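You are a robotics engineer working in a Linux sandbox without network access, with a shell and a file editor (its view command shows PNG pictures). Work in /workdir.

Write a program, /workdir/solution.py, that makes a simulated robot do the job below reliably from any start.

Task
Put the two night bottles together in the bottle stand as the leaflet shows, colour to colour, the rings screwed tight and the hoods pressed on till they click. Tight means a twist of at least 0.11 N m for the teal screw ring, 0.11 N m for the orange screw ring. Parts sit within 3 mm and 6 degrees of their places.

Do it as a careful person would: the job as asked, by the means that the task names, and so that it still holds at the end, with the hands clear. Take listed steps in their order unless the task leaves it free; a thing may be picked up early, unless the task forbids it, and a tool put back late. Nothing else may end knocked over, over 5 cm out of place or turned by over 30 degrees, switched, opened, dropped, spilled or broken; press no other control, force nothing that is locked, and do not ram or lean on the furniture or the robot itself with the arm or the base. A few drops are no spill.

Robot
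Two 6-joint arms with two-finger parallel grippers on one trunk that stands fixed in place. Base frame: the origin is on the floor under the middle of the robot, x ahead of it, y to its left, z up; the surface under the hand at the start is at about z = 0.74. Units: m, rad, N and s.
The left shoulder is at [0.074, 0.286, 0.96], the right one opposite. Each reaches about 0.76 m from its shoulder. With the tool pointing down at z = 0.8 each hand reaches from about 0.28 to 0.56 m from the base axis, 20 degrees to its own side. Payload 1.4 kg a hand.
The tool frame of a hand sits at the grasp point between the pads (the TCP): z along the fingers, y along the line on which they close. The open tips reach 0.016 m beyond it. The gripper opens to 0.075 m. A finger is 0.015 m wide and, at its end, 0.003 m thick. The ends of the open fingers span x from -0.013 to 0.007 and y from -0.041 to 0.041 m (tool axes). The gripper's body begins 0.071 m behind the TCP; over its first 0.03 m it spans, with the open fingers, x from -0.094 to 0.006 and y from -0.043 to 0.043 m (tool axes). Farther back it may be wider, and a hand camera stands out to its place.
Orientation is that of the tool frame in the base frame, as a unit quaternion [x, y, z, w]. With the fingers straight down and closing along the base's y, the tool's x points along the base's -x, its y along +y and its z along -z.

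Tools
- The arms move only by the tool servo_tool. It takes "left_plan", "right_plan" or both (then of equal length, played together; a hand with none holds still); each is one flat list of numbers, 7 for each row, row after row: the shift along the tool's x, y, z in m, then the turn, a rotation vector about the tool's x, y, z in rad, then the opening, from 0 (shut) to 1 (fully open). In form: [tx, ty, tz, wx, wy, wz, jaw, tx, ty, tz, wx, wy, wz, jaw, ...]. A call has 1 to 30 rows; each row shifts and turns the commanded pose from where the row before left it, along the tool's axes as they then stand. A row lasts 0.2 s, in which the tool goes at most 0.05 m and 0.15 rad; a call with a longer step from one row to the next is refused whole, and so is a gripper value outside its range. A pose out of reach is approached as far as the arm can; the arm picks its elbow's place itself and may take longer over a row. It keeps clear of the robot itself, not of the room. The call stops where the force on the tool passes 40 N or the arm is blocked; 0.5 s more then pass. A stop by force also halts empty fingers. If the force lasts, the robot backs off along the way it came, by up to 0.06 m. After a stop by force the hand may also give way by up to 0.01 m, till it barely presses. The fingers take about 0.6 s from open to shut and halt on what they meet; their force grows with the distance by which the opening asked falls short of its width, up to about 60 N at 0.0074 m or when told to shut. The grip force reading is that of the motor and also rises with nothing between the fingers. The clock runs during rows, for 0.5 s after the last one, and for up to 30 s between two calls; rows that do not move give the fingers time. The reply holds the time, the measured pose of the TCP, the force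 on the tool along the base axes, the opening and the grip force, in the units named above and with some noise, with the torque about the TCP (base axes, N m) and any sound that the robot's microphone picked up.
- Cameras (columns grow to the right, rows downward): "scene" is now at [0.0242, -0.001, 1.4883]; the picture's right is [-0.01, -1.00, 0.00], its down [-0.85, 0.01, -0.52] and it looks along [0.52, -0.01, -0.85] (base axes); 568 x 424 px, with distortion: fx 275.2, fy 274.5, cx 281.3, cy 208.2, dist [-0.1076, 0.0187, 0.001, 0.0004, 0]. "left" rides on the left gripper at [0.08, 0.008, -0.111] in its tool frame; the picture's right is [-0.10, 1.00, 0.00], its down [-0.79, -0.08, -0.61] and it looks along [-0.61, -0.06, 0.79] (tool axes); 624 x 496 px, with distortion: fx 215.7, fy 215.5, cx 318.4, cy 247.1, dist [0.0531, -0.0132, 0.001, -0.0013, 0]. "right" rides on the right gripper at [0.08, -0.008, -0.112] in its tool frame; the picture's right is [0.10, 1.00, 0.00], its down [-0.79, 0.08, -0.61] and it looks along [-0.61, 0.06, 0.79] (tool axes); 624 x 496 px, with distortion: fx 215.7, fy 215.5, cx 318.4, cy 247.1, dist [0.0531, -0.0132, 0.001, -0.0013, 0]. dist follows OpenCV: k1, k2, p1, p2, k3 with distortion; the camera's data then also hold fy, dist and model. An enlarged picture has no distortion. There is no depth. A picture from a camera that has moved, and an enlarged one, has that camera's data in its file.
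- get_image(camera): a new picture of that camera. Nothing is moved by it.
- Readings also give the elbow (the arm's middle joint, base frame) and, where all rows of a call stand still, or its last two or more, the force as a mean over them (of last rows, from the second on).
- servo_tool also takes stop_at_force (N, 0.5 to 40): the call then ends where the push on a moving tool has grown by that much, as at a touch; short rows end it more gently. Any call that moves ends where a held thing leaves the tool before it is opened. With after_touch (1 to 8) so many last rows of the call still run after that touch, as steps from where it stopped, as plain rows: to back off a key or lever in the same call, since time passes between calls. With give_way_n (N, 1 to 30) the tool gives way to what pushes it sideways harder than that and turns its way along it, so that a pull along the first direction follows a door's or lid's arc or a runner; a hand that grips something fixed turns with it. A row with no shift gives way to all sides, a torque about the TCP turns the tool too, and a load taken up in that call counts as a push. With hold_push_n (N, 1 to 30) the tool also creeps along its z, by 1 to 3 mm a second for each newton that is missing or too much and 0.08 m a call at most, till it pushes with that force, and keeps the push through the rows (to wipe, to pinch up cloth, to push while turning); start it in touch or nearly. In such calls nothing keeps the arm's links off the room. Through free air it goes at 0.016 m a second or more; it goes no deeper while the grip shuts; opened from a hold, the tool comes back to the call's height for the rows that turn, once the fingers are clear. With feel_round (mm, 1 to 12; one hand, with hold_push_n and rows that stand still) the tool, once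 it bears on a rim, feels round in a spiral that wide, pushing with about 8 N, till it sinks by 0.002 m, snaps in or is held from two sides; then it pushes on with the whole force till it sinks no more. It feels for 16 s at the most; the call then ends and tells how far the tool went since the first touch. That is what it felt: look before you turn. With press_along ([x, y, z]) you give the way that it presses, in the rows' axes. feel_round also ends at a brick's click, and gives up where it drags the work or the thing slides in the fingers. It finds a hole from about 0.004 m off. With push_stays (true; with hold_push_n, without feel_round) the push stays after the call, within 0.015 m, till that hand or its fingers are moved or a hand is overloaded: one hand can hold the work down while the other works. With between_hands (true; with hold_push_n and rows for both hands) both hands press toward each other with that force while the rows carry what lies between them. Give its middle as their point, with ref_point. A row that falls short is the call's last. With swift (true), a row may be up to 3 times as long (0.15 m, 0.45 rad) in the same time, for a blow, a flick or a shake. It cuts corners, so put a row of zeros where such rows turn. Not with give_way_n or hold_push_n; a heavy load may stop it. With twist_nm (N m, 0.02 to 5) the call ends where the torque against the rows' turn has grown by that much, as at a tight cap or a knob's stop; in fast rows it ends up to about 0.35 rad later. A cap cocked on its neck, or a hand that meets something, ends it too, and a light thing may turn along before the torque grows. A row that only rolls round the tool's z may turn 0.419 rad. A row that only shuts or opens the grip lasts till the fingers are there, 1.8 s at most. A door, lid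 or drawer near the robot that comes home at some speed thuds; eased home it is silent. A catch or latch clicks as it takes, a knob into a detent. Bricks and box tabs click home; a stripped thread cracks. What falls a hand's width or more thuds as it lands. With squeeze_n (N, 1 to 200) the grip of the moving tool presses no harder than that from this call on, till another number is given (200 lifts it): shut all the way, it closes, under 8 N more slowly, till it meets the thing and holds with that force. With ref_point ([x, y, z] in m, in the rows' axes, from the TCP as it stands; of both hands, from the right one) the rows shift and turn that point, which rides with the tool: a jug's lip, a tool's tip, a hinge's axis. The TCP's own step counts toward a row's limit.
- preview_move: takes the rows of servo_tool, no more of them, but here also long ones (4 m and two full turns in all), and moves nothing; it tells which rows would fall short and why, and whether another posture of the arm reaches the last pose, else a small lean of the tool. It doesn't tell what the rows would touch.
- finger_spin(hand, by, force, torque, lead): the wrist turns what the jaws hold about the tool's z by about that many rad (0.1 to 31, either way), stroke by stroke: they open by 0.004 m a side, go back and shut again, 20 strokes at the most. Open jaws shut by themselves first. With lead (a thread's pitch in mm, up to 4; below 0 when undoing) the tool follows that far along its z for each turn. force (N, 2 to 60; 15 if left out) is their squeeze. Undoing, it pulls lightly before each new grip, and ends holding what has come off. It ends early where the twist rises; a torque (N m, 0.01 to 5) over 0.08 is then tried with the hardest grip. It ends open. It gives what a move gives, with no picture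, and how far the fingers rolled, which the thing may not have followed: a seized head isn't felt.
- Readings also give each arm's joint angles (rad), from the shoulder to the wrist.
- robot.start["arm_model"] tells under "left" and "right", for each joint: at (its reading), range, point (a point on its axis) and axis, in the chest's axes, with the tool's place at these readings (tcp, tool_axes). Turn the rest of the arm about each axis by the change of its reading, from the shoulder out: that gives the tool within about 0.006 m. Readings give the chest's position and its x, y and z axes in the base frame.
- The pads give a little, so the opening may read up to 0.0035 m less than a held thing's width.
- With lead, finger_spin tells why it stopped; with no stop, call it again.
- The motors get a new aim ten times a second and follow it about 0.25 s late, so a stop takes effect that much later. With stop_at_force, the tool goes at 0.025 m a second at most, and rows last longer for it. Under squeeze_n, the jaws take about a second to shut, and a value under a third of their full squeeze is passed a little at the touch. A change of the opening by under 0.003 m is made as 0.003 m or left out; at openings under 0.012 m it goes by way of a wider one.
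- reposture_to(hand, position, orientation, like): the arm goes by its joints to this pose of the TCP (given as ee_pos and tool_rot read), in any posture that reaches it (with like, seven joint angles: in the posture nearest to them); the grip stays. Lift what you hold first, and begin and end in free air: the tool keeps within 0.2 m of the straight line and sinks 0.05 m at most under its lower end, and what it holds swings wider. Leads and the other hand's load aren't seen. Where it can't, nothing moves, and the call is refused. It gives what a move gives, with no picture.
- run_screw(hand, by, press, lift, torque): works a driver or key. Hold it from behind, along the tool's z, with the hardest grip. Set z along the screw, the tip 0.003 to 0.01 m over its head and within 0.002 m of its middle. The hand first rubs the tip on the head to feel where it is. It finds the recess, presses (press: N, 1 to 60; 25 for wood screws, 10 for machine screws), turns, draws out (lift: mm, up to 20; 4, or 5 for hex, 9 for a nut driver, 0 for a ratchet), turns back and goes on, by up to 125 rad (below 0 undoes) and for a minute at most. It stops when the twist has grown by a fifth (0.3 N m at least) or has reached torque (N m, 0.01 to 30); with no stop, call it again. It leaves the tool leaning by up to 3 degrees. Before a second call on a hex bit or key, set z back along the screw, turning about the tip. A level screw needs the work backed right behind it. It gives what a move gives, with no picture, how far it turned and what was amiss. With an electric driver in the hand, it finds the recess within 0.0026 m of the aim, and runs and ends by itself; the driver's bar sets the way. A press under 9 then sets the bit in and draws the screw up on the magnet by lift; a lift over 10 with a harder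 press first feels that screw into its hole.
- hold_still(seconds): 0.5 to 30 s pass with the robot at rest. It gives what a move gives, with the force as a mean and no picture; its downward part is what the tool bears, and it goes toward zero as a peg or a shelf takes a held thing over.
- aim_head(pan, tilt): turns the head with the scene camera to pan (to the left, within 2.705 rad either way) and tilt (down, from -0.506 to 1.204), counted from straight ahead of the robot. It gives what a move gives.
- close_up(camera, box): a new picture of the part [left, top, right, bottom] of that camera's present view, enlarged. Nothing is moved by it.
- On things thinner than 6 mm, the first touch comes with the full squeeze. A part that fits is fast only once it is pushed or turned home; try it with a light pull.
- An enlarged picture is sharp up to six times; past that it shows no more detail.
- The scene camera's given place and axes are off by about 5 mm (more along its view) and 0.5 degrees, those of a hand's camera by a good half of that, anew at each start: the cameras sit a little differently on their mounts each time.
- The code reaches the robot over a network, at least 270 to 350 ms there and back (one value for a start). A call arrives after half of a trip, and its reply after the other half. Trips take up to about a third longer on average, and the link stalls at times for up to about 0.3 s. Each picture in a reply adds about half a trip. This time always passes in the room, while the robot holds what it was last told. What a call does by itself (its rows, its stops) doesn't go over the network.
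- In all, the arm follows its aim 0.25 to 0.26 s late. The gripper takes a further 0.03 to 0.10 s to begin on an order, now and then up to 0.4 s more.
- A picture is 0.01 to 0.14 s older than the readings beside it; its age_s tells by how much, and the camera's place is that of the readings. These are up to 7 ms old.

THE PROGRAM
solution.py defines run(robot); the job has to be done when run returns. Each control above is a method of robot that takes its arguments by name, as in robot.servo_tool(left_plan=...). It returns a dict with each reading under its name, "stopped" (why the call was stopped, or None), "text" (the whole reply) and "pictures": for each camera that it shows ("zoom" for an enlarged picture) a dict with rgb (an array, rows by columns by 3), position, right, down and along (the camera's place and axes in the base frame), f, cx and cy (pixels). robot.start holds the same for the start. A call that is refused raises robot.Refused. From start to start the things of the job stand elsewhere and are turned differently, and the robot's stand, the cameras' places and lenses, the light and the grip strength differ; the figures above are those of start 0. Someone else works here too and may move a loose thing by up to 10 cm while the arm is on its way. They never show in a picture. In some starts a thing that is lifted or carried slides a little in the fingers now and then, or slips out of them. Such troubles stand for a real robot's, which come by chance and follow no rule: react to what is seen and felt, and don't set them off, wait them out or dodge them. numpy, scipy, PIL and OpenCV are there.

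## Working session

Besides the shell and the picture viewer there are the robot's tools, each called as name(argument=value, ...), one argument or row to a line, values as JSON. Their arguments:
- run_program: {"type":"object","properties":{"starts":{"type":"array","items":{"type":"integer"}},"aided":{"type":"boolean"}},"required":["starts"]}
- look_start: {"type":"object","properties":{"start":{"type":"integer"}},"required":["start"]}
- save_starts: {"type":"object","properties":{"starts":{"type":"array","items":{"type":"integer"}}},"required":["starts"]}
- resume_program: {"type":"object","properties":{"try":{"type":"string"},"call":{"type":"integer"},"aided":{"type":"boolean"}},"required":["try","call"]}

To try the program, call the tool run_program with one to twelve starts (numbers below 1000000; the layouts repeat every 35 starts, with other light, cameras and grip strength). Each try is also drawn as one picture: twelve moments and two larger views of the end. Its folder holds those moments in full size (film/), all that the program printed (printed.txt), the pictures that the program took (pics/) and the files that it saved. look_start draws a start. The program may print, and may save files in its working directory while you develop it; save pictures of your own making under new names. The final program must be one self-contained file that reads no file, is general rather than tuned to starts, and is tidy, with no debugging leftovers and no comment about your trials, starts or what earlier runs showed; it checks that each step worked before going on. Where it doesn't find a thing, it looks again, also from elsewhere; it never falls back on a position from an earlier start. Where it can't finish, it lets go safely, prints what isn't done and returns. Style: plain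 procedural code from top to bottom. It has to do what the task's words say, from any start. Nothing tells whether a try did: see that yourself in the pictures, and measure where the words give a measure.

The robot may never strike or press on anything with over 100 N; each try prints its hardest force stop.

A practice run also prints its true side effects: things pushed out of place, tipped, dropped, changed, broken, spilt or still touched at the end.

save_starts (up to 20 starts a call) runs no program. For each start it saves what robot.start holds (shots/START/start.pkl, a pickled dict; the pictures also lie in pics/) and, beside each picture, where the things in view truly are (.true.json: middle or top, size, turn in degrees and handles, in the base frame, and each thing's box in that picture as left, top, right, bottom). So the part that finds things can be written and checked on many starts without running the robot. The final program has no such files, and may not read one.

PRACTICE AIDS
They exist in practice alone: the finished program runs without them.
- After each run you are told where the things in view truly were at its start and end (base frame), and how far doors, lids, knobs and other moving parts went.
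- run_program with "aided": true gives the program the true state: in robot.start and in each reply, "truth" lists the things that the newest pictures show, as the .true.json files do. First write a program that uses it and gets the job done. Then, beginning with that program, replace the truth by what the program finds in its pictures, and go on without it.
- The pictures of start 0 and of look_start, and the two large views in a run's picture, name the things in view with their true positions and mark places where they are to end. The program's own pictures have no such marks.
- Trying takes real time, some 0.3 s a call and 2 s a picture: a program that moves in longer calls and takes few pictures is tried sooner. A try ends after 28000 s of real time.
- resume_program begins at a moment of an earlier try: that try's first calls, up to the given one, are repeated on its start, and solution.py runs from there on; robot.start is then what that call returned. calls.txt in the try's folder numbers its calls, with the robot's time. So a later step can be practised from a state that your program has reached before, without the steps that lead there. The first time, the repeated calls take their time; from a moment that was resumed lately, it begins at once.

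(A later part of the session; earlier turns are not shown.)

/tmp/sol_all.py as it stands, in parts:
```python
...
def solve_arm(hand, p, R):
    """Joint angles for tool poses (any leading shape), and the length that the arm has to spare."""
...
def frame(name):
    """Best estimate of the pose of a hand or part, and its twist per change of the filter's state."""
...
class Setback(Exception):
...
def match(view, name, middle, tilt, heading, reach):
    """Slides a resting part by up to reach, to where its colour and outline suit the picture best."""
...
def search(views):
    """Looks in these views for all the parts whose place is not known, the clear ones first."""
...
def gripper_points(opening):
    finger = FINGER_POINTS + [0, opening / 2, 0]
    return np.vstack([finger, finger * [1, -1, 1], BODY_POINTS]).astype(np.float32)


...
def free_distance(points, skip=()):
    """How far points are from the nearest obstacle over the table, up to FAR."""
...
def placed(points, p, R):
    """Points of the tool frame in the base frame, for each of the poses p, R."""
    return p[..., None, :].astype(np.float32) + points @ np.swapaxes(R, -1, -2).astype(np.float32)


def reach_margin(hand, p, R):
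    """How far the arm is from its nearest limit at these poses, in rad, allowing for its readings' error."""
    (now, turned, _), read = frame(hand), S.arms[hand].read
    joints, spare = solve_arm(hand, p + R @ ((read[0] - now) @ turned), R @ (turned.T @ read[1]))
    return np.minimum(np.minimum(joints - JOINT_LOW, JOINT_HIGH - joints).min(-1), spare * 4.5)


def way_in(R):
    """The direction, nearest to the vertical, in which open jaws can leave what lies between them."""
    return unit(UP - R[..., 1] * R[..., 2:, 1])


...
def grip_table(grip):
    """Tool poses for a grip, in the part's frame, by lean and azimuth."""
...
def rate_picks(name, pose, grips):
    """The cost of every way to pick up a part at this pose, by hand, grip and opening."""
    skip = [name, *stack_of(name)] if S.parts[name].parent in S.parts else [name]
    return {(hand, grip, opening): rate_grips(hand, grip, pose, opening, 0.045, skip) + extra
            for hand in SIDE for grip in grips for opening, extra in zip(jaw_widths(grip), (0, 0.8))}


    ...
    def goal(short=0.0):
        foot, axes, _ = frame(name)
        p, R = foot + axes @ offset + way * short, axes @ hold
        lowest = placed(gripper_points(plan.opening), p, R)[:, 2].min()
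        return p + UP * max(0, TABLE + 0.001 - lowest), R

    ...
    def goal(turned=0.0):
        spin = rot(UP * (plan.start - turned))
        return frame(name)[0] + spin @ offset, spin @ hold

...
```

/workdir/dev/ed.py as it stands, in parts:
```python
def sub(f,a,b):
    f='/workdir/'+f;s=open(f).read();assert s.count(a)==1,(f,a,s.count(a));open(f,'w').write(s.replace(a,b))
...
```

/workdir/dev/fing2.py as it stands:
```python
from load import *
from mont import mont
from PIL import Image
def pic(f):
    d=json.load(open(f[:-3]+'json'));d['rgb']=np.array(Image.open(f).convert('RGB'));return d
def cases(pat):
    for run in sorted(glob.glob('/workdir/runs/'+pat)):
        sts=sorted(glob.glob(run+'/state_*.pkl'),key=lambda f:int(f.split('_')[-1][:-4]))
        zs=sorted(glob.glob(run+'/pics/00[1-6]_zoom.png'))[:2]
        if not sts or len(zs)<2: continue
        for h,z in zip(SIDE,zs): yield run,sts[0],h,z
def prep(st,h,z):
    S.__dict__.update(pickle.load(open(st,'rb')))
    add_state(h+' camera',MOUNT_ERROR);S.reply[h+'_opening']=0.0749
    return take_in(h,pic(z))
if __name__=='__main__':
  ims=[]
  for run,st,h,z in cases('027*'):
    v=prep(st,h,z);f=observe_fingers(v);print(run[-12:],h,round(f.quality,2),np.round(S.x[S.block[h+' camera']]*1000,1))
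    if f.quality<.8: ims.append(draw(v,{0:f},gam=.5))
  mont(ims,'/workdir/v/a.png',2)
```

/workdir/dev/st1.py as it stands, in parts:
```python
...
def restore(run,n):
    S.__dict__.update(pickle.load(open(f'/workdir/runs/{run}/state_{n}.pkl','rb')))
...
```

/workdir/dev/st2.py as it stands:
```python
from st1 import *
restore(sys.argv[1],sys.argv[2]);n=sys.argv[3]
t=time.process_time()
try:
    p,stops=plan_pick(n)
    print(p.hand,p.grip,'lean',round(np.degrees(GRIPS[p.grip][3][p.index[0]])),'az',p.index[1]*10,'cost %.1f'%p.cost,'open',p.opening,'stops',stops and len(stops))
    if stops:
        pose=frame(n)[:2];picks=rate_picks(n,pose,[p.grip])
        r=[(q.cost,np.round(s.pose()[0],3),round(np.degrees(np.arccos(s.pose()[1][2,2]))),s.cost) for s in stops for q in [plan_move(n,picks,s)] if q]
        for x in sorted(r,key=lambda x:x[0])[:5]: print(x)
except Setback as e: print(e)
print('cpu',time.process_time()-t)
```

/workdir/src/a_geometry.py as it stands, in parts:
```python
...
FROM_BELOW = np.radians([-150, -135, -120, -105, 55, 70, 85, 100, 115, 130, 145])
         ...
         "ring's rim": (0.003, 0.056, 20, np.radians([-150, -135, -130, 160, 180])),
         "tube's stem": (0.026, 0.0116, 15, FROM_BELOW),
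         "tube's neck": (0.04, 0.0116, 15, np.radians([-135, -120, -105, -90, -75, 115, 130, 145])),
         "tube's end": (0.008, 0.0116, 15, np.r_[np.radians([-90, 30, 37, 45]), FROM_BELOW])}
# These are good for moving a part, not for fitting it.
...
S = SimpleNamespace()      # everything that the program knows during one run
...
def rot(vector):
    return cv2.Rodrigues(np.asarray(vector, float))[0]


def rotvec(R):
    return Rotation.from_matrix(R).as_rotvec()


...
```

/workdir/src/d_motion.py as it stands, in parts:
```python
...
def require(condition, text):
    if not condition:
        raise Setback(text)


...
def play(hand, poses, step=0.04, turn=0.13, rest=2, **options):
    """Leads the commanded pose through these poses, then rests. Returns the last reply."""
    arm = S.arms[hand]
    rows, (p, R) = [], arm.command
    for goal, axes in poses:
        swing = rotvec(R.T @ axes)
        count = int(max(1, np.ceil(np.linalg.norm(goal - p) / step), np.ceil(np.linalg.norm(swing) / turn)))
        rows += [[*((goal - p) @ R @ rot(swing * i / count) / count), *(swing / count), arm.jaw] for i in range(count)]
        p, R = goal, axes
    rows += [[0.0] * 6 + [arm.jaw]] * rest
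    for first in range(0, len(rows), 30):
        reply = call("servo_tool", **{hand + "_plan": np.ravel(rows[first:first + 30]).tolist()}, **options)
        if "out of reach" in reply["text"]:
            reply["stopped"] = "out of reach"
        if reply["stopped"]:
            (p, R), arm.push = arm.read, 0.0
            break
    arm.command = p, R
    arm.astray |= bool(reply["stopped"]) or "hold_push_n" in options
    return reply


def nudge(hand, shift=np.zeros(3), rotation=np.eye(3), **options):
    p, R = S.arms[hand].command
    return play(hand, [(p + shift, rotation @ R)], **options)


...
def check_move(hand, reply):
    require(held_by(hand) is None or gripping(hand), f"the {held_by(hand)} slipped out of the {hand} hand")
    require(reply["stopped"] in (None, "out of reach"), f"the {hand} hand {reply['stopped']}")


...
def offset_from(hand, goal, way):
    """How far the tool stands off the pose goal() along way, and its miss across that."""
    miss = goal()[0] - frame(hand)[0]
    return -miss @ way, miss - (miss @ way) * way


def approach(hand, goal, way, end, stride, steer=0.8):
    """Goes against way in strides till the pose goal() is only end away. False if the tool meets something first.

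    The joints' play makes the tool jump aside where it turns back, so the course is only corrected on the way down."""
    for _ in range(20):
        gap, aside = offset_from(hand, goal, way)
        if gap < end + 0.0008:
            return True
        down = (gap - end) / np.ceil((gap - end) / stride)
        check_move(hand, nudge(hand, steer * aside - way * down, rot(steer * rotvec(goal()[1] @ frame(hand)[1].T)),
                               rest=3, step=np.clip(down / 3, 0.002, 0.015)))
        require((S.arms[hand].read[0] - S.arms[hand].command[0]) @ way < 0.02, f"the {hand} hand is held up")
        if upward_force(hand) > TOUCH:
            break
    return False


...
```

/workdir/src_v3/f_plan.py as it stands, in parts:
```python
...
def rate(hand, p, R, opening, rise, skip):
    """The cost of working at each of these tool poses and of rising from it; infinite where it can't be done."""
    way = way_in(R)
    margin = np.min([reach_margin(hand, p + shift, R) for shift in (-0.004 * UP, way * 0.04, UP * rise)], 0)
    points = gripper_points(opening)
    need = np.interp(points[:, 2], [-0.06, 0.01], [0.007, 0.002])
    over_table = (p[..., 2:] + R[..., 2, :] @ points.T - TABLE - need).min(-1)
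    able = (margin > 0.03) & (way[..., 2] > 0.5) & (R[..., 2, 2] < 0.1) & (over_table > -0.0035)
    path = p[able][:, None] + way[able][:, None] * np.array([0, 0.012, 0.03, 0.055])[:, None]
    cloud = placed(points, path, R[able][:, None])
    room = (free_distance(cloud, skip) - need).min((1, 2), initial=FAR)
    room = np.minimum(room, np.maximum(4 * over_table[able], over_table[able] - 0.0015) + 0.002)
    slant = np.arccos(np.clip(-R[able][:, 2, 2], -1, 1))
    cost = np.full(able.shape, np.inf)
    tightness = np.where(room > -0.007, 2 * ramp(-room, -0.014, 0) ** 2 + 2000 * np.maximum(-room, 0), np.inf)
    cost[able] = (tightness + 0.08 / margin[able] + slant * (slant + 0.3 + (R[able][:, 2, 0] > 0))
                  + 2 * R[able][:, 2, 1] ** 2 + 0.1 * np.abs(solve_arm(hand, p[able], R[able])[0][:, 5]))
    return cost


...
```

View /workdir/v/m77.png

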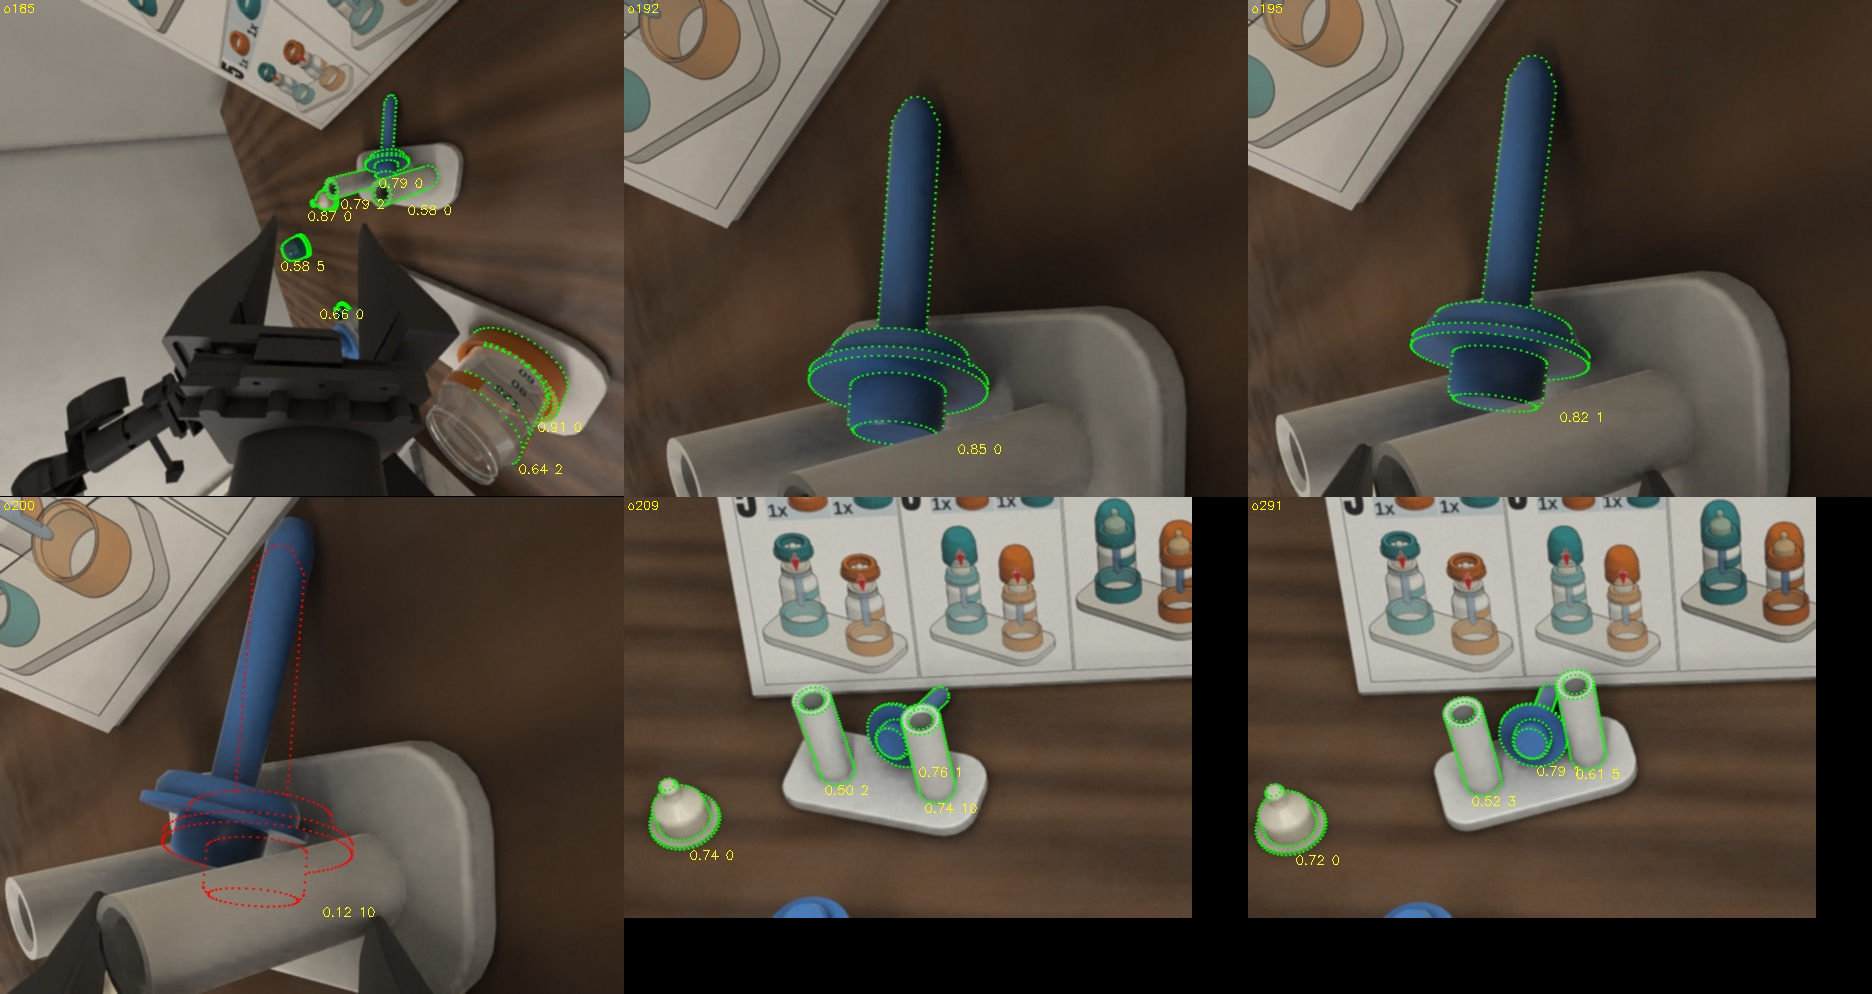

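```bash
cd /workdir/dev; cat st1.py; cat > st4.py <<'E'
from st1 import *
restore(sys.argv[1],sys.argv[2]);n=sys.argv[3]
pose=frame(n)[:2];print(pose[0],pose[1][:,2],S.leaflet[0],[frame(c+' sleeve')[0] for c in COLOURS])
for g in ("tube's stem","tube's end","tube's neck"):
    GRIPS[g]=(*GRIPS[g][:3],np.radians(np.arange(-150,150,7.5)))
picks=rate_picks(n,pose,["tube","tube's stem","tube's end","tube's neck"])
for (h,g,o),c in picks.items():
    b=c.min(1)
    print(h,g,round(o,3),[(round(np.degrees(GRIPS[g][3][i])),int(c[i].argmin()*10),round(float(b[i]),1)) for i in np.argsort(b)[:5] if np.isfinite(b[i])])
E
python3 st4.py 032_start77 180 "orange tube"; ls ../runs/032_start81/state*; python3 st4.py 032_start81 128 "teal tube"
```

```text
from plan2 import *
def restore(run,n):
    S.__dict__.update(pickle.load(open(f'/workdir/runs/{run}/state_{n}.pkl','rb')))
if __name__=='__main__':
    restore(sys.argv[1],sys.argv[2])
    for n in S.parts: print(n,S.parts[n].parent,S.parts[n].known,np.round(frame(n)[0],3) if located(n) else '',np.round(frame(n)[1][:,2],2) if located(n) else '')
    show(sys.argv[3])
[0.668  0.176  0.7425] [-0.9116 -0.0628  0.4063] [0.7   0.086 0.74 ] [array([0.5827, 0.1465, 0.74  ]), array([0.5975, 0.2109, 0.7401])]
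left tube 0.056 []
left tube 0.031 []
left tube's stem 0.034 [(-38, 0, 13.1), (-30, 350, 15.7)]
left tube's stem 0.021 [(-38, 350, 11.1), (-30, 0, 16.1), (-60, 60, 20.1)]
left tube's end 0.034 [(-38, 0, 12.3), (-30, 0, 15.6)]
left tube's end 0.021 [(-38, 0, 13.1), (-30, 0, 16.4)]
left tube's neck 0.034 [(-38, 10, 16.2), (-45, 20, 16.3)]
left tube's neck 0.021 [(-38, 350, 15.0), (-30, 20, 16.7)]
right tube 0.056 [(50, 120, 15.1), (58, 120, 16.0), (43, 130, 16.5), (68, 120, 16.5), (36, 130, 16.5)]
right tube 0.031 [(50, 130, 17.6), (36, 130, 17.6), (43, 140, 18.4), (58, 130, 18.4), (68, 120, 18.5)]
right tube's stem 0.034 []
right tube's stem 0.021 []
right tube's end 0.034 []
right tube's end 0.021 []
right tube's neck 0.034 [(53, 120, 19.9)]
right tube's neck 0.021 []
../runs/032_start81/state_128.pkl
../runs/032_start81/state_188.pkl
../runs/032_start81/state_236.pkl
../runs/032_start81/state_283.pkl
../runs/032_start81/state_338.pkl
../runs/032_start81/state_396.pkl
../runs/032_start81/state_454.pkl
../runs/032_start81/state_5.pkl
../runs/032_start81/state_505.pkl
../runs/032_start81/state_572.pkl
../runs/032_start81/state_634.pkl
../runs/032_start81/state_68.pkl
../runs/032_start81/state_697.pkl
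../runs/032_start81/state_701.pkl
[0.6258 0.1335 0.7399] [-0.0008 -0.0003  1.    ] [0.7   0.026 0.74 ] [array([0.5739, 0.0074, 0.74  ]), array([0.5775, 0.0747, 0.74  ])]
left tube 0.056 [(36, 340, 1.0), (43, 340, 1.0), (50, 340, 1.2), (58, 340, 1.5), (68, 320, 1.9)]
left tube 0.031 [(36, 340, 1.8), (43, 340, 1.8), (50, 340, 2.0), (58, 340, 2.3), (68, 320, 2.7)]
left tube's stem 0.034 [(38, 340, 0.9), (45, 330, 1.1), (30, 340, 1.2), (53, 320, 1.3), (-30, 110, 2.0)]
left tube's stem 0.021 [(38, 340, 1.7), (45, 330, 1.9), (30, 340, 2.0), (53, 320, 2.1), (-30, 110, 2.8)]
left tube's end 0.034 [(38, 330, 1.0), (45, 320, 1.1), (30, 330, 1.1), (-22, 110, 2.4), (-30, 110, 2.7)]
left tube's end 0.021 [(38, 330, 1.8), (45, 320, 1.9), (30, 330, 1.9), (-22, 110, 3.2), (-30, 110, 3.5)]
left tube's neck 0.034 [(38, 340, 1.0), (45, 340, 1.1), (30, 340, 1.3), (53, 330, 1.3), (60, 320, 1.6)]
left tube's neck 0.021 [(38, 340, 1.8), (45, 340, 1.9), (30, 340, 2.1), (53, 330, 2.1), (60, 320, 2.4)]
right tube 0.056 [(68, 40, 2.4), (58, 40, 2.4)]
right tube 0.031 [(68, 40, 3.2), (58, 40, 3.2)]
right tube's stem 0.034 []
right tube's stem 0.021 []
right tube's end 0.034 []
right tube's end 0.021 []
right tube's neck 0.034 [(60, 50, 6.9)]
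right tube's neck 0.021 [(60, 50, 7.7)]
```

```bash
cd /workdir/dev; cat plan2.py; cat > st5.py <<'E'
from st1 import *
restore(sys.argv[1],sys.argv[2]);n=sys.argv[3]
pose=frame(n)[:2];print(S.leaflet[1][:,0])
for g in ("tube's stem","tube's end"):
    GRIPS[g]=(*GRIPS[g][:3],np.radians(np.arange(-60,-15,3)))
    P,RR=grip_table(g);P=pose[0]+P@pose[1].T;RR=pose[1]@RR
    for (h,_,o),c in rate_picks(n,pose,[g]).items():
        if h=='right': continue
        for k in np.argsort(c.ravel())[:4]:
            i=np.unravel_index(k,c.shape);p,R=P[i],RR[i]
            pts=gripper_points(o);path=p+way_in(R)*np.array([0,.012,.03,.055])[:,None];cloud=placed(pts,path,R[None])
            L=S.leaflet;S.leaflet=None;a=free_distance(cloud,[n]);S.leaflet=L;b=free_distance(cloud,[n,'teal sleeve','orange sleeve'])
            ia=np.unravel_index(a.argmin(),a.shape);ib=np.unravel_index(b.argmin(),b.shape)
            print(g,o,round(np.degrees(GRIPS[g][3][i[0]])),i[1]*10,'cost %.1f'%c[i],'sleeves %.4f'%a.min(),ia[0],pts[ia[1]],'leaflet/plate %.4f'%b.min(),ib[0],pts[ib[1]],'margin %.2f'%reach_margin(h,p,R),'table %.4f'%(cloud[0,:,2].min()-TABLE))
E
python3 st5.py 032_start77 180 "orange tube"
```

```text
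from plan1 import *
def upto(s,target):
    setup(s)
    for k,(base,h,depth,_) in SEATS.items():
        for c in COLOURS:
            n=f'{c} {k}'
            if k==target.split()[1]: return
            put_part(n,f'{c} {base}',UP*h,[.001]*5);S.parts[n].seated=True
def show(n,top=4):
    k=S.parts[n].kind;start=frame(n)[:2]
    print(n,'at',np.round(start[0],3),'axis',np.round(start[1][:,2],2),'leaflet',S.leaflet and S.leaflet[0])
    print('   near:',[(m,np.round(middle_of(m)[:2],3).tolist()) for m in S.parts if m!=n and located(m) and S.parts[m].parent is None and np.linalg.norm((middle_of(m)-middle_of(n))[:2])<.13])
    for g in (k,*SPARE_GRIPS.get(k,())):
        rows=[]
        for hand in SIDE:
            p,R=grip_table(g);p,R=start[0]+p@start[1].T,start[1]@R;way=way_in(R)
            m=np.min([reach_margin(hand,p+sh,R) for sh in(-.004*UP,way*.04,UP*.045)],0)
            pts=gripper_points(jaw_widths(g)[1]);need=np.interp(pts[:,2],[-.06,.01],[.007,.002])
            for i,j in np.argwhere((m>0.03)&(way[...,2]>.5)&(R[...,2,2]<.1)):
                c=placed(pts,p[i,j]+way[i,j]*np.array([0,.012,.03,.055])[:,None],R[i,j]);fd=free_distance(c,[n])-need;t=c[0,:,2]-TABLE-need
                rows.append((min(fd.min(),t.min()),'%s lean %d az %d slant %d m %.2f table %.1f %s obst %.1f %s'%(hand,round(np.degrees(GRIPS[g][3][i])),j*10,np.degrees(np.arccos(-R[i,j,2,2])),m[i,j],t.min()*1000,np.round(pts[t.argmin()]*1000),fd.min()*1000,np.round(pts[fd.min(0).argmin()]*1000))))
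        for r in sorted(rows)[::-1][:top]: print('   ',g,r[1])
if __name__=='__main__':
  for s,n in ((7,'teal tube'),(26,'orange tube'),(11,'teal tube'),(19,'orange tube')):
    upto(s,n);print('--',s);show(n)
[0.9976 0.0698 0.    ]
tube's stem 0.0336 -36 0 cost 12.7 sleeves 0.0005 0 [ 0.007   0.0348 -0.036 ] leaflet/plate 0.0069 0 [0.0065 0.0205 0.0104] margin 0.16 table 0.0073
tube's stem 0.0336 -33 0 cost 15.0 sleeves -0.0008 0 [ 0.007   0.0348 -0.036 ] leaflet/plate 0.0069 0 [0.0065 0.0205 0.0104] margin 0.22 table 0.0071
tube's stem 0.0336 -57 50 cost 15.2 sleeves -0.0003 0 [0.0065 0.0215 0.0048] leaflet/plate -0.0003 0 [0.0065 0.0215 0.0048] margin 0.04 table -0.0007
tube's stem 0.0336 -36 340 cost 15.5 sleeves 0.0015 0 [ 0.007  -0.0168 -0.066 ] leaflet/plate 0.0087 0 [ 0.0065 -0.0168 -0.0008] margin 0.09 table 0.0019
tube's stem 0.0206 -36 350 cost 13.4 sleeves 0.0025 0 [ 0.007  -0.0103 -0.066 ] leaflet/plate 0.0092 0 [0.0065 0.014  0.0104] margin 0.12 table 0.0059
tube's stem 0.0206 -57 50 cost 16.0 sleeves 0.0015 0 [ 0.007   0.0283 -0.036 ] leaflet/plate 0.0029 0 [0.0065 0.015  0.0048] margin 0.04 table 0.0035
tube's stem 0.0206 -30 0 cost 16.1 sleeves -0.0003 1 [ 0.007   0.0353 -0.045 ] leaflet/plate 0.0088 0 [0.0065 0.014  0.0104] margin 0.27 table 0.0074
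tube's stem 0.0206 -33 0 cost 16.1 sleeves -0.0003 0 [ 0.007   0.0353 -0.045 ] leaflet/plate 0.0086 0 [0.0065 0.014  0.0104] margin 0.22 table 0.0076
tube's end 0.0336 -39 10 cost 13.0 sleeves 0.0025 0 [ 0.007   0.0308 -0.066 ] leaflet/plate 0.0125 0 [ 0.0065  0.0235 -0.0064] margin 0.08 table -0.0002
tube's end 0.0336 -36 0 cost 15.5 sleeves 0.0011 0 [ 0.007   0.0448 -0.066 ] leaflet/plate 0.0143 0 [ 0.0065  0.0235 -0.0064] margin 0.09 table -0.0000
tube's end 0.0336 -30 0 cost 15.6 sleeves 0.0005 0 [ 0.006  0.044 -0.057] leaflet/plate 0.0128 0 [ 0.0065  0.0235 -0.0064] margin 0.21 table -0.0004
tube's end 0.0336 -18 0 cost inf sleeves -0.0012 0 [-0.0132  0.0448 -0.066 ] leaflet/plate 0.0079 0 [ 0.111  0.026 -0.116] margin 0.41 table -0.0008
tube's end 0.0206 -36 0 cost 14.9 sleeves 0.0018 0 [ 0.007   0.0383 -0.066 ] leaflet/plate 0.0155 0 [ 0.0065  0.017  -0.0064] margin 0.09 table 0.0004
tube's end 0.0206 -39 10 cost 15.8 sleeves 0.0015 0 [ 0.007   0.0383 -0.066 ] leaflet/plate 0.0146 0 [ 0.0065  0.017  -0.0064] margin 0.08 table 0.0004
tube's end 0.0206 -30 0 cost 16.4 sleeves 0.0005 0 [ 0.006  0.044 -0.057] leaflet/plate 0.0145 0 [ 0.0065  0.017  -0.0064] margin 0.21 table 0.0001
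tube's end 0.0206 -42 20 cost 18.1 sleeves 0.0005 0 [ 0.006   0.0293 -0.072 ] leaflet/plate 0.0138 0 [ 0.0065  0.017  -0.0064] margin 0.07 table -0.0012
```

```bash
cd /workdir; ls runs/032_start77/film; ls runs/032_start77/pics | tail -5; python3 - <<'E'
from PIL import Image
im=Image.open('/workdir/runs/032_start77/film.png');print(im.size)
E
```

```text
00_0s.png
01_45s.png
02_110s.png
03_172s.png
04_275s.png
05_433s.png
06_577s.png
07_714s.png
08_882s.png
09_1088s.png
10_1414s.png
11_1708s.png
882_zoom.png
885_zoom.json
885_zoom.png
886_zoom.json
886_zoom.png
(1280, 1000)
```

View /workdir/runs/032_start77/film.png

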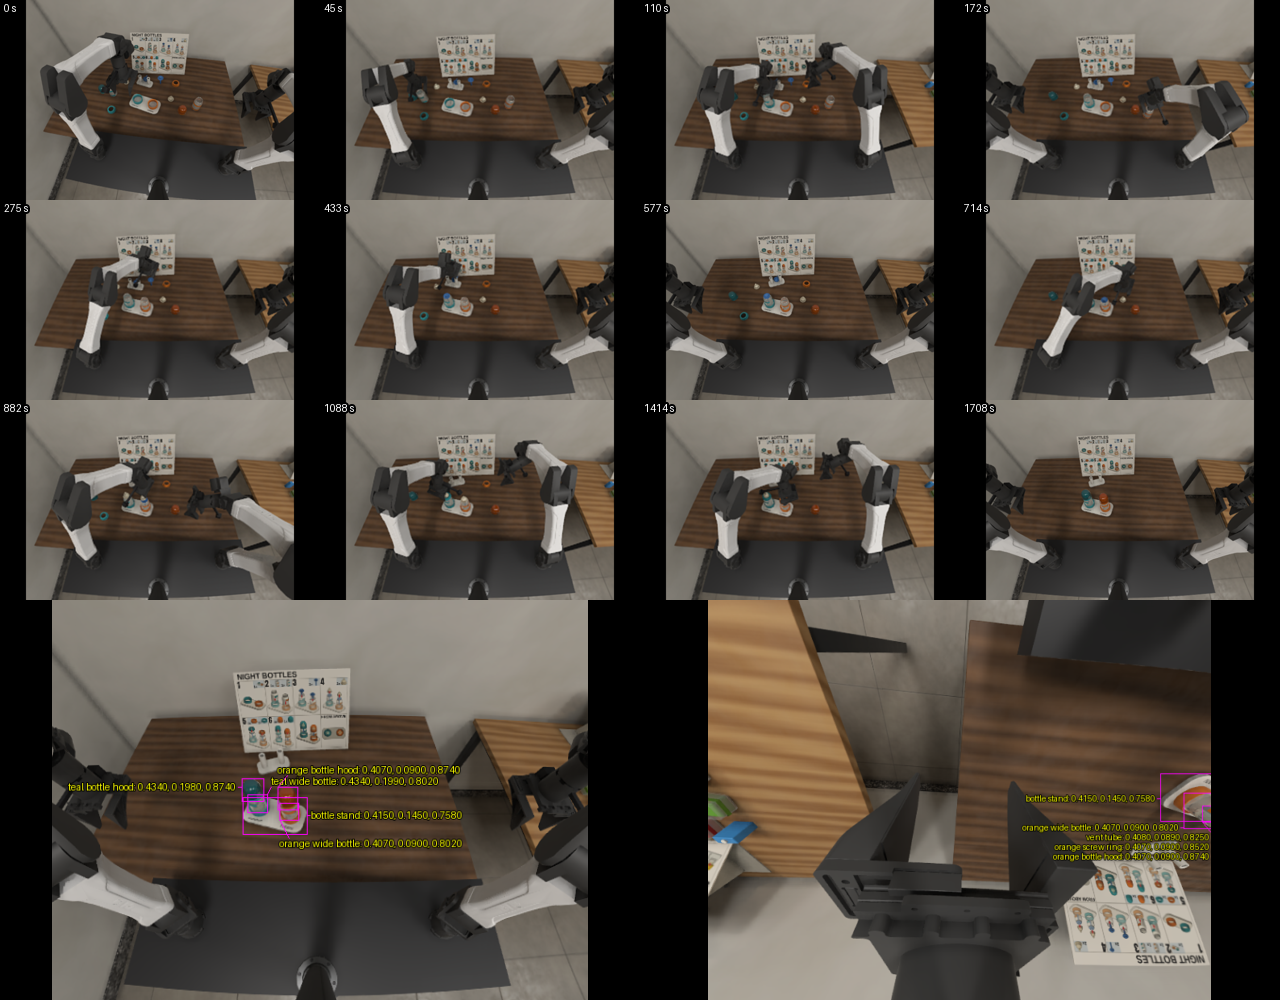

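```bash
cd /workdir; awk '/^#4(0[5-9]|[1-3][0-9]) /' runs/032_start14/log.txt | cut -c1-200; awk '/^#4(2[6-9]|3[0-3]) /,/^$/' runs/032_start14/texts.txt | grep "^#\|right_ee_pos\|right_joint\|right_ft_force\|stopped" | cut -c1-190
```

```text
#406   appr 0 True miss [0.7, -1.3, 0.5] rot 0.2 F [-0.1, -0.7, 1.4] T [0.02, 0.04, -0.01] o 0.075/0.1
#407   jaws 0 F [-1.1, 0.6, 0.7] T [-0.07, 0.01, -0.01] o 0.0557/36.5
#408   bear 15 [297.3, 64.5, 853.0] F [0.3, -1.0, 13.3] T [-0.06, -0.09, 0.01] o 0.0557/36.4
#409   press [297.2, 64.5, 852.9] F [1.0, -1.2, 16.2] T [0.04, 0.02, 0.0] o 0.0557/36.1
#410   TEXT stopped in row 26 (left hand): the torque grew by the amount asked; the commanded pose is now the measured one
#411   bear 11 [295.2, 67.2, 852.4] F [1.8, -1.3, 13.1] T [-0.01, 0.07, -0.12] o 0.0555/36.3
#412   press [295.2, 67.4, 852.1] F [2.0, -1.3, 16.0] T [-0.03, 0.18, -0.16] o 0.0555/36.6
#413   unload from [294.8, 64.6, 851.5] F [-0.2, -0.9, 15.8] T [-0.05, 0.06, 0.34] o 0.0555/36.4
#414   bear -11 [295.2, 64.4, 852.4] F [1.0, -1.8, 8.8] T [-0.02, 0.04, 0.04] o 0.0555/36.0
#416   unloaded [295.4, 64.7, 853.1] F [-0.2, 0.6, 1.9] T [-0.05, 0.04, 0.02] o 0.0555/36.7
#417   jaws 75.0 F [1.3, -0.6, 0.6] T [-0.06, 0.0, 0.04] o 0.0745/0.1
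#418   rise F [0.4, -0.2, -2.6] T [-0.08, -0.02, 0.04] o 0.0745/0.2
#420  look True teal ring tsoc:0.83/3 tbot:0.53/1 ttea:0.34/4 trin:0.83/1 | tsoc:0.96/1 tbot:0.68/8 ttea:0.48/4 trin:0.75/4 x [-0.1, -0.0, 89.6] [-0.1, 0.0] true [300, 60, 852] t0 est-true [-2.0, 3.4,
#421   rise F [0.6, -0.0, -2.0] T [-0.06, -0.01, 0.04] o 0.0745/0.1
#421 CHECKPOINT next orange ring t 903.2 cpu 56
#421 pick orange ring right ring lean 43 az 0 cost 2.5 open 72.3
#422  travel right [250.0, -500.0, 1000.0] miss [1.9, 2.6, -0.7] F [-2.3, 2.7, -1.6] T [-0.01, -0.01, 0.03] o 0.0718/0.1
#424  travel left [250.0, 500.0, 1000.0] miss [-0.4, -0.1, -0.1] F [1.5, 1.6, -0.5] T [-0.04, -0.02, -0.02] o 0.0745/0.0
#425  travel right [701.4, -321.5, 814.0] miss [2.8, 6.0, -0.7] F [-2.5, 0.0, 1.6] T [-0.05, 0.07, 0.02] o 0.0718/0.0
#426  check right orin:0.69/2 missing []
#428   TEXT stops so far: 1 stopped in row 7 (right hand): the arm was blocked; the commanded pose is now the measured one
#428 PRINT the right hand stopped in row 7 (right hand): the arm was blocked; the commanded pose is now the measured one
#429   TEXT stops so far: 1
#430   TEXT stops so far: 1
#430 CHECKPOINT next orange ring t 930.1 cpu 56
#431   TEXT stops so far: 1
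#432   TEXT stops so far: 2 stopped in row 27 (right hand): the arm was blocked; the commanded pose is now the measured one
#432 PRINT the right hand stopped in row 27 (right hand): the arm was blocked; the commanded pose is now the measured one
#433   TEXT stops so far: 2
#434   TEXT stops so far: 2
#434 CHECKPOINT next orange ring t 941.1 cpu 56
#438  check scene ttea:0.53/2 trin:0.67/3 otea:0.74/1 tbot:0.93/1 otub:0.67/1 obot:0.73/0 tsoc:0.51/0 osoc:0.67/0 osle:0.89/4 thoo:0.57/6 missing []
#438  check scene ttea:0.60/1 trin:0.71/1 otea:0.78/1 tbot:0.94/1 otub:0.69/1 obot:0.68/0 tsoc:0.53/1 osoc:0.70/0 osle:0.88/3 tsle:0.81/2 ohoo:0.64/1 thoo:0.61/5 orin:0.76/0 missing []
#438  check scene otea:0.83/0 otub:0.85/0 obot:0.72/0 osoc:0.68/0 osle:0.84/3 tsle:0.80/2 ohoo:0.76/2 orin:0.80/0 missing []
#438  search scene missing []
#438 pick orange ring right ring lean 50 az 0 cost 2.7 open 72.3
#439   TEXT stops so far: 2
#426 get_image {'camera': 'right'}
#427 servo_tool {'right_plan': (11, [-0.0085, 0.0062, 0.0163, -0.0029, -0.008, -0.0029], 0.9640000000000001)}
right_ee_pos: [0.7156, -0.3338, 0.8019]
right_ft_force: [-1.6, -0.6, 1.8]
right_joint angles: [-0.056, 1.454, 0.0, 0.272, 0.707, 1.559, 0.012]
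#428 servo_tool {'right_plan': (7, [0.0064, 0.0012, 0.0037, -0.0001, 0.0328, 0.0007], 0.9640000000000001)}
right_ee_pos: [0.695, -0.3297, 0.7765]
right_ft_force: [2.8, -0.3, -1.8]
right_joint angles: [-0.051, 1.464, 0.0, 0.304, 0.766, 1.56, 0.014]
stopped in row 7 (right hand): the arm was blocked; the commanded pose is now the measured one
#429 servo_tool {'left_plan': (3, [0.0, 0.0, 0.0, 0.0, 0.0, 0.0], 1.0)}
right_ee_pos: [0.6953, -0.3297, 0.7767]
right_ft_force: [3.3, 0.0, -2.1]
right_joint angles: [-0.051, 1.464, 0.0, 0.304, 0.764, 1.56, 0.014]
#430 servo_tool {'right_plan': (3, [0.0, 0.0, 0.0, 0.0, 0.0, 0.0], 0.9640000000000001)}
right_ee_pos: [0.6943, -0.3297, 0.7749]
right_ft_force: [3.4, -0.5, -1.7]
right_joint angles: [-0.051, 1.464, 0.0, 0.309, 0.764, 1.56, 0.014]
#431 reposture_to {'hand': 'right', 'position': [0.6943, -0.3297, 0.7749], 'like': [-0.051, 1.464, 0.0, 0.309, 0.764, 1.56, 0.014], 'orientation': [0.02901210056943244, 0.9543980670082257, 0
right_ee_pos: [0.6995, -0.3298, 0.7809]
right_ft_force: [-4.0, -0.2, 1.5]
right_joint angles: [-0.051, 1.459, 0.0, 0.307, 0.747, 1.56, 0.014]
#432 servo_tool {'right_plan': (27, [0.3478, -0.207, -0.2965, -0.0274, 0.6854, -0.0384], 0.9640000000000001)}
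right_ee_pos: [0.2455, -0.4931, 1.0009]
right_ft_force: [-0.9, 0.6, -1.7]
right_joint angles: [-0.7, 0.208, 0.0, 1.534, 1.503, 1.585, -0.63]
stopped in row 27 (right hand): the arm was blocked; the commanded pose is now the measured one
#433 servo_tool {'left_plan': (3, [0.0, 0.0, 0.0, 0.0, 0.0, 0.0], 1.0)}
right_ee_pos: [0.246, -0.4936, 1.0007]
right_ft_force: [-0.7, 1.2, -2.0]
right_joint angles: [-0.7, 0.208, 0.0, 1.534, 1.499, 1.585, -0.63]
```

```bash
cd /workdir/dev; cat > /tmp/t.py <<'E'
import sys,re;sys.path.insert(0,'/workdir/dev')
from load import *
T=open('/workdir/runs/032_start14/texts.txt').read().split('\n\n')
for t in T:
    m=re.match(r"#(\d+) (\w+) (.*)",t)
    if m and m[2]=='servo_tool' and (424<int(m[1])<429 or 438<int(m[1])<465) and 'right_plan' in m[3]:
        p=np.array(eval(re.search(r'right_ee_pos: (.*)',t)[1]));R=Rotation.from_quat(eval(re.search(r'right_tool_rot: (.*)',t)[1])).as_matrix()
        q,sp=solve_arm('right',p,R);print(m[1],m[3][14:90],p,q,'%.4f'%sp,re.search(r'right_joint angles: (.*)',t)[1])
E
python3 /tmp/t.py; cat sing1.py | head -30
```

```text
425  (24, [-0.3621, 0.2057, 0.2738, 0.0211, -0.7523, 0.0533], 0.9640000000000001 [ 0.6933 -0.3378  0.803 ] [-0.0635  1.2514  0.6514  0.5786  1.5583  0.0085] 0.0109 [-0.063, 1.25, 0.0, 0.656, 0.576, 1.559, 0.009]
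427  (11, [-0.0085, 0.0062, 0.0163, -0.0029, -0.008, -0.0029], 0.964000000000000 [ 0.7156 -0.3338  0.8019] [-0.0553  1.4251  0.3288  0.6769  1.5594  0.013 ] 0.0005 [-0.056, 1.454, 0.0, 0.272, 0.707, 1.559, 0.012]
428  (7, [0.0064, 0.0012, 0.0037, -0.0001, 0.0328, 0.0007], 0.9640000000000001)} [ 0.695  -0.3297  0.7765] [-0.0507  1.4869  0.2573  0.7903  1.5592  0.0137] 0.0000 [-0.051, 1.464, 0.0, 0.304, 0.766, 1.56, 0.014]
440  (23, [-0.3692, 0.2056, 0.2387, 0.017, -0.8727, 0.0635], 0.9640000000000001) [ 0.6946 -0.333   0.8598] [-0.0582  1.0405  0.8972  0.425   1.5508  0.0148] 0.0276 [-0.058, 1.042, 0.0, 0.895, 0.426, 1.552, 0.014]
442  (8, [0.0007, 0.0015, 0.0185, 0.0006, -0.0093, -0.0009], 0.9640000000000001) [ 0.709  -0.3331  0.8467] [-0.057   1.1334  0.7758  0.4426  1.5507  0.0141] 0.0184 [-0.058, 1.133, 0.0, 0.777, 0.443, 1.552, 0.014]
443  (7, [0.0097, 0.0003, 0.0094, 0.0007, -0.0004, 0.001], 0.9640000000000001)} [ 0.7097 -0.3311  0.8358] [-0.0539  1.1355  0.8202  0.3871  1.5526  0.0211] 0.0215 [-0.054, 1.133, 0.0, 0.826, 0.382, 1.552, 0.021]
444  (7, [0.011, -0.0014, 0.0091, 0.0013, 0.0063, -0.0024], 0.9640000000000001)} [ 0.7076 -0.3319  0.8189] [-0.0555  1.1515  0.8518  0.3485  1.5515  0.0197] 0.0239 [-0.056, 1.152, 0.0, 0.852, 0.347, 1.552, 0.021]
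445  (7, [0.0096, -0.0006, 0.0084, 0.0006, -0.001, -0.0016], 0.9640000000000001) [ 0.7078 -0.3313  0.8089] [-0.0544  1.1631  0.8708  0.3153  1.5523  0.0205] 0.0254 [-0.054, 1.162, 0.0, 0.873, 0.312, 1.552, 0.021]
446  (7, [0.0065, -0.001, 0.0044, 0.0006, 0.001, -0.0014], 0.9640000000000001)} [ 0.7065 -0.3333  0.7996] [-0.0579  1.1715  0.8909  0.2887  1.5514  0.0217] 0.0271 [-0.058, 1.171, 0.0, 0.892, 0.288, 1.552, 0.021]
447  (7, [0.0051, 0.0007, 0.0035, -0.0008, -0.0006, -0.004], 0.9640000000000001) [ 0.7052 -0.3325  0.7943] [-0.0561  1.1702  0.9164  0.2627  1.5537  0.0204] 0.0292 [-0.056, 1.171, 0.0, 0.916, 0.262, 1.552, 0.021]
449  (7, [0.0057, 0.0007, 0.0125, 0.0013, 0.0071, 0.0017], 0.9640000000000001)} [ 0.7132 -0.3318  0.7825] [-0.0548  1.2374  0.8307  0.2793  1.552   0.0203] 0.0223 [-0.054, 1.237, 0.0, 0.831, 0.279, 1.553, 0.021]
450  (7, [0.0116, -0.0005, 0.008, 0.0009, 0.0092, 0.0028], 0.9640000000000001)} [ 0.7082 -0.3304  0.7681] [-0.0527  1.2506  0.8524  0.2633  1.5537  0.0213] 0.0240 [-0.052, 1.25, 0.0, 0.855, 0.262, 1.553, 0.021]
452  (7, [0.0026, 0.0005, 0.0069, 0.0021, -0.0072, 0.0036], 0.9640000000000001)} [ 0.7108 -0.3305  0.761 ] [-0.0527  1.2746  0.8364  0.2489  1.5536  0.0215] 0.0228 [-0.052, 1.274, 0.0, 0.838, 0.248, 1.553, 0.021]
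453  (7, [0.0044, 0.0003, 0.0045, 0.0006, -0.0018, 0.0028], 0.9640000000000001)} [ 0.7107 -0.3301  0.7535] [-0.052   1.2891  0.8378  0.233   1.5541  0.022 ] 0.0229 [-0.052, 1.29, 0.0, 0.836, 0.236, 1.553, 0.021]
455  (5, [0.0014, 0.0002, 0.0036, 0.0018, -0.0039, 0.0024], 0.9640000000000001)} [ 0.7122 -0.3301  0.7498] [-0.0518  1.3067  0.817   0.2362  1.5542  0.0221] 0.0213 [-0.052, 1.307, 0.0, 0.815, 0.239, 1.555, 0.021]
456  (5, [0.0022, -0.0001, 0.0021, 0.001, -0.0021, 0.0021], 0.9640000000000001)} [ 0.7136 -0.3299  0.7472] [-0.0505  1.3123  0.8215  0.2172  1.5592  0.028 ] 0.0216 [-0.051, 1.311, 0.0, 0.824, 0.218, 1.56, 0.028]
457  (5, [-0.0086, 0.0004, -0.0084, 0.0, 0.0, 0.0], 0.9640000000000001)} [ 0.7149 -0.3304  0.7552] [-0.0507  1.2948  0.8294  0.2179  1.5609  0.0273] 0.0222 [-0.051, 1.293, 0.0, 0.834, 0.215, 1.56, 0.028]
458  (5, [0.0039, -0.0001, 0.0001, -0.0032, 0.0117, -0.0018], 0.9640000000000001 [ 0.7125 -0.3299  0.7535] [-0.0506  1.2916  0.8378  0.2216  1.5592  0.0279] 0.0229 [-0.051, 1.292, 0.0, 0.838, 0.222, 1.56, 0.026]
459  (5, [0.003, -0.0004, 0.0017, -0.0021, 0.0044, -0.0021], 0.9640000000000001) [ 0.7114 -0.3296  0.7518] [-0.0502  1.2925  0.8404  0.2225  1.5595  0.0281] 0.0231 [-0.051, 1.292, 0.0, 0.843, 0.222, 1.56, 0.026]
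460  (5, [0.0018, -0.0006, 0.0015, -0.0023, 0.0008, -0.002], 0.9640000000000001) [ 0.7106 -0.3308  0.7508] [-0.0518  1.2917  0.8452  0.2204  1.5602  0.0262] 0.0234 [-0.052, 1.292, 0.0, 0.846, 0.22, 1.56, 0.026]
461  (5, [0.0024, 0.0004, 0.0028, -0.004, -0.0006, -0.0014], 0.9640000000000001) [ 0.7099 -0.3307  0.7487] [-0.0523  1.2944  0.847   0.2186  1.558   0.0266] 0.0236 [-0.052, 1.295, 0.0, 0.845, 0.222, 1.559, 0.026]
462  (4, [0.0006, 0.0004, 0.0015, -0.0026, -0.0028, -0.0018], 0.9640000000000001 [ 0.7092 -0.3299  0.7458] [-0.051   1.3022  0.8394  0.2246  1.5582  0.0255] 0.0230 [-0.051, 1.302, 0.0, 0.841, 0.223, 1.559, 0.026]
463  (6, [0.0, 0.0, 0.0, 0.0, 0.0, 0.0], 0.0), 'squeeze_n': 15} [ 0.7093 -0.33    0.7454] [-0.0517  1.3038  0.8378  0.2247  1.5567  0.0276] 0.0229 [-0.052, 1.304, 0.0, 0.84, 0.223, 1.555, 0.026]
464  (8, [-0.0518, 0.0024, -0.0521, 0.0, 0.0, 0.0], 0.0)} [ 0.7117 -0.3305  0.8138] [-0.0524  1.1917  0.7896  0.3761  1.5553  0.0255] 0.0193 [-0.052, 1.192, 0.0, 0.791, 0.375, 1.555, 0.026]
from fing2 import *
S.__dict__.update(pickle.load(open('/workdir/runs/027_start7/state_293.pkl','rb')))
put_resting('orange teat',np.array([.5877,.3275,.74]),np.eye(3));S.P[S.block['orange teat'],S.block['orange teat']]*=.05
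S.reply['left_opening']=.0533
v=take_in('left',pic('/workdir/runs/027_start7/pics/345_left.png'))
print(S.arms['left'].joints,S.arms['left'].read[0],frame('left')[0]);print(S.x[S.block['left']],S.x[S.block['left posture']])
print(np.sqrt(np.diag(S.P)[S.block['left']]))
ims=[]
N=['orange teat','teal sleeve','orange sleeve','orange ring','teal hood','teal socket']
def pred(): return {n:SimpleNamespace(uv=project(aim(v),visible_outline(aim(v),n,*frame(n)[:2])[0]),quality=0) for n in N if len(visible_outline(aim(v),n,*frame(n)[:2])[0])}
ims.append(draw(v,pred()))
loosen('left posture',[.015]*3+[.08]*3)
f=observe(v,N);print({n:(round(x.quality,2),round(x.surprise)) for n,x in f.items()},S.x[S.block['left posture']])
ims.append(draw(v,pred()))
mont(ims,'/workdir/v/a.png',2)
```

```bash
cd /workdir/dev; timeout 280 python3 plan1.py > /tmp/plan_old.txt; cat > /tmp/e2.py <<'E'
import sys;sys.path.insert(0,'/workdir/dev')
from ed import *
sub('src/f_plan.py','tightness + 0.08 / margin[able] +','tightness + 0.06 / (margin[able] - 0.025) +')
sub('src/d_motion.py','''    for _ in range(20):
        gap, aside = offset_from(hand, goal, way)
        if gap < end + 0.0008:
            return True
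        down = (gap - end) / np.ceil((gap - end) / stride)
        check_move(hand, nudge(hand, steer * aside - way * down, rot(steer * rotvec(goal()[1] @ frame(hand)[1].T)),
                               rest=3, step=np.clip(down / 3, 0.002, 0.015)))
        require((S.arms[hand].read[0] - S.arms[hand].command[0]) @ way < 0.02, f"the {hand} hand is held up")
''','''    arm = S.arms[hand]
    for _ in range(20):
        gap, aside = offset_from(hand, goal, way)
        if gap < end + 0.0008:
            return True
        down = (gap - end) / np.ceil((gap - end) / stride)
        p = arm.command[0] + steer * aside - way * down
        R = rot(steer * rotvec(goal()[1] @ frame(hand)[1].T)) @ arm.command[1]
        require(solve_arm(hand, p, R)[1] > 0.002, f"the {hand} arm is at the end of its reach")
        check_move(hand, play(hand, [(p, R)], rest=3, step=np.clip(down / 3, 0.002, 0.015)))
        require((arm.read[0] - arm.command[0]) @ way < 0.02, f"the {hand} hand is held up")
''')
sub('src/d_motion.py','''def nudge(hand, shift=np.zeros(3), rotation=np.eye(3), **options):''','''def nudge(hand, shift, rotation=np.eye(3), **options):''')
sub('src/a_geometry.py','''"tube's stem": (0.026, 0.0116, 15, FROM_BELOW),''','''"tube's stem": (0.026, 0.0116, 15, np.r_[np.radians([-75, -60, -52, -45, -38]), FROM_BELOW]),''')
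sub('src/a_geometry.py','''np.r_[np.radians([-90, 30, 37, 45]), FROM_BELOW]''','''np.r_[np.radians([-90, -45, -38, -30, 30, 37, 45]), FROM_BELOW]''')
E
python3 /tmp/e2.py; timeout 280 python3 plan1.py > /tmp/plan_new.txt; python3 - <<'E'
import re
for a,b in zip(open('/tmp/plan_old.txt'),open('/tmp/plan_new.txt')):
    A,B=a.split()[2:],b.split()[2:]
    A=re.findall(r"\w+:(?:NONE|\S+/[\d.]+n?(?:\[[^\]]*\])?)",a);B=re.findall(r"\w+:(?:NONE|\S+/[\d.]+n?(?:\[[^\]]*\])?)",b)
    d=[(x,y) for x,y in zip(A,B) if x.split('/')[0]!=y.split('/')[0] or (y[-4:]!='NONE' and float(re.search(r'/([\d.]+)',y)[1])>3)]
    if d: print(a.split()[0],d)
E
python3 st2.py 032_start77 180 "orange tube";python3 st2.py 032_start14 421 "orange ring"
```

```text
4 [('tte:r50/3.1', 'tte:r50/3.1')]
7 [('ttu:r50/17.4', 'ttu:r50/17.3')]
9 [("otu:l115/4.8[tube's end]", "otu:l115/4.6[tube's end]")]
11 [('ttu:r36/6.9n', 'ttu:r36/6.8n')]
12 [('tri:l50/4.6', 'tri:l50/9.0')]
14 [('tho:l28/1.6', 'tho:l36/1.6')]
16 [('tte:l28/1.2', 'tte:l20/1.1')]
19 [('otu:r68/5.6n', 'otu:r68/5.6n')]
22 [('ttu:r78/4.6n', 'ttu:r78/4.5n')]
26 [('otu:l43/12.4n', "otu:l-52/11.1n[tube's stem]")]
28 [('ttu:r50/3.3', 'ttu:r50/3.3')]
29 [('otu:l28/1.2', 'otu:l20/1.1'), ('tte:r10/0.7', 'tte:r0/0.6')]
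33 [('tte:r20/0.8', 'tte:r0/0.7')]
34 [('otu:r-30/4.6n', 'otu:r-30/4.5n'), ('oho:r50/3.1', 'oho:r50/3.1')]
left tube's stem lean -38 az 350 cost 15.6 open 0.0206 stops 120
(np.float64(15.590558989841776), array([ 0.3  , -0.278,  0.744]), 76, np.float64(2.782918466408503))
(np.float64(16.769516179261608), array([ 0.319, -0.273,  0.744]), 76, np.float64(3.6168171250960133))
(np.float64(17.69527350901437), array([ 0.3  , -0.279,  0.763]), 92, np.float64(3.316251799741836))
(np.float64(18.931361814973265), array([ 0.32 , -0.274,  0.763]), 92, np.float64(4.150150458429347))
(np.float64(19.015895715738605), array([ 0.454, -0.3  ,  0.763]), 92, np.float64(3.7371874043853226))
cpu 12.94907315
right ring lean 50 az 0 cost 2.5 open 0.0723 stops None
cpu 0.12996142999999993
```

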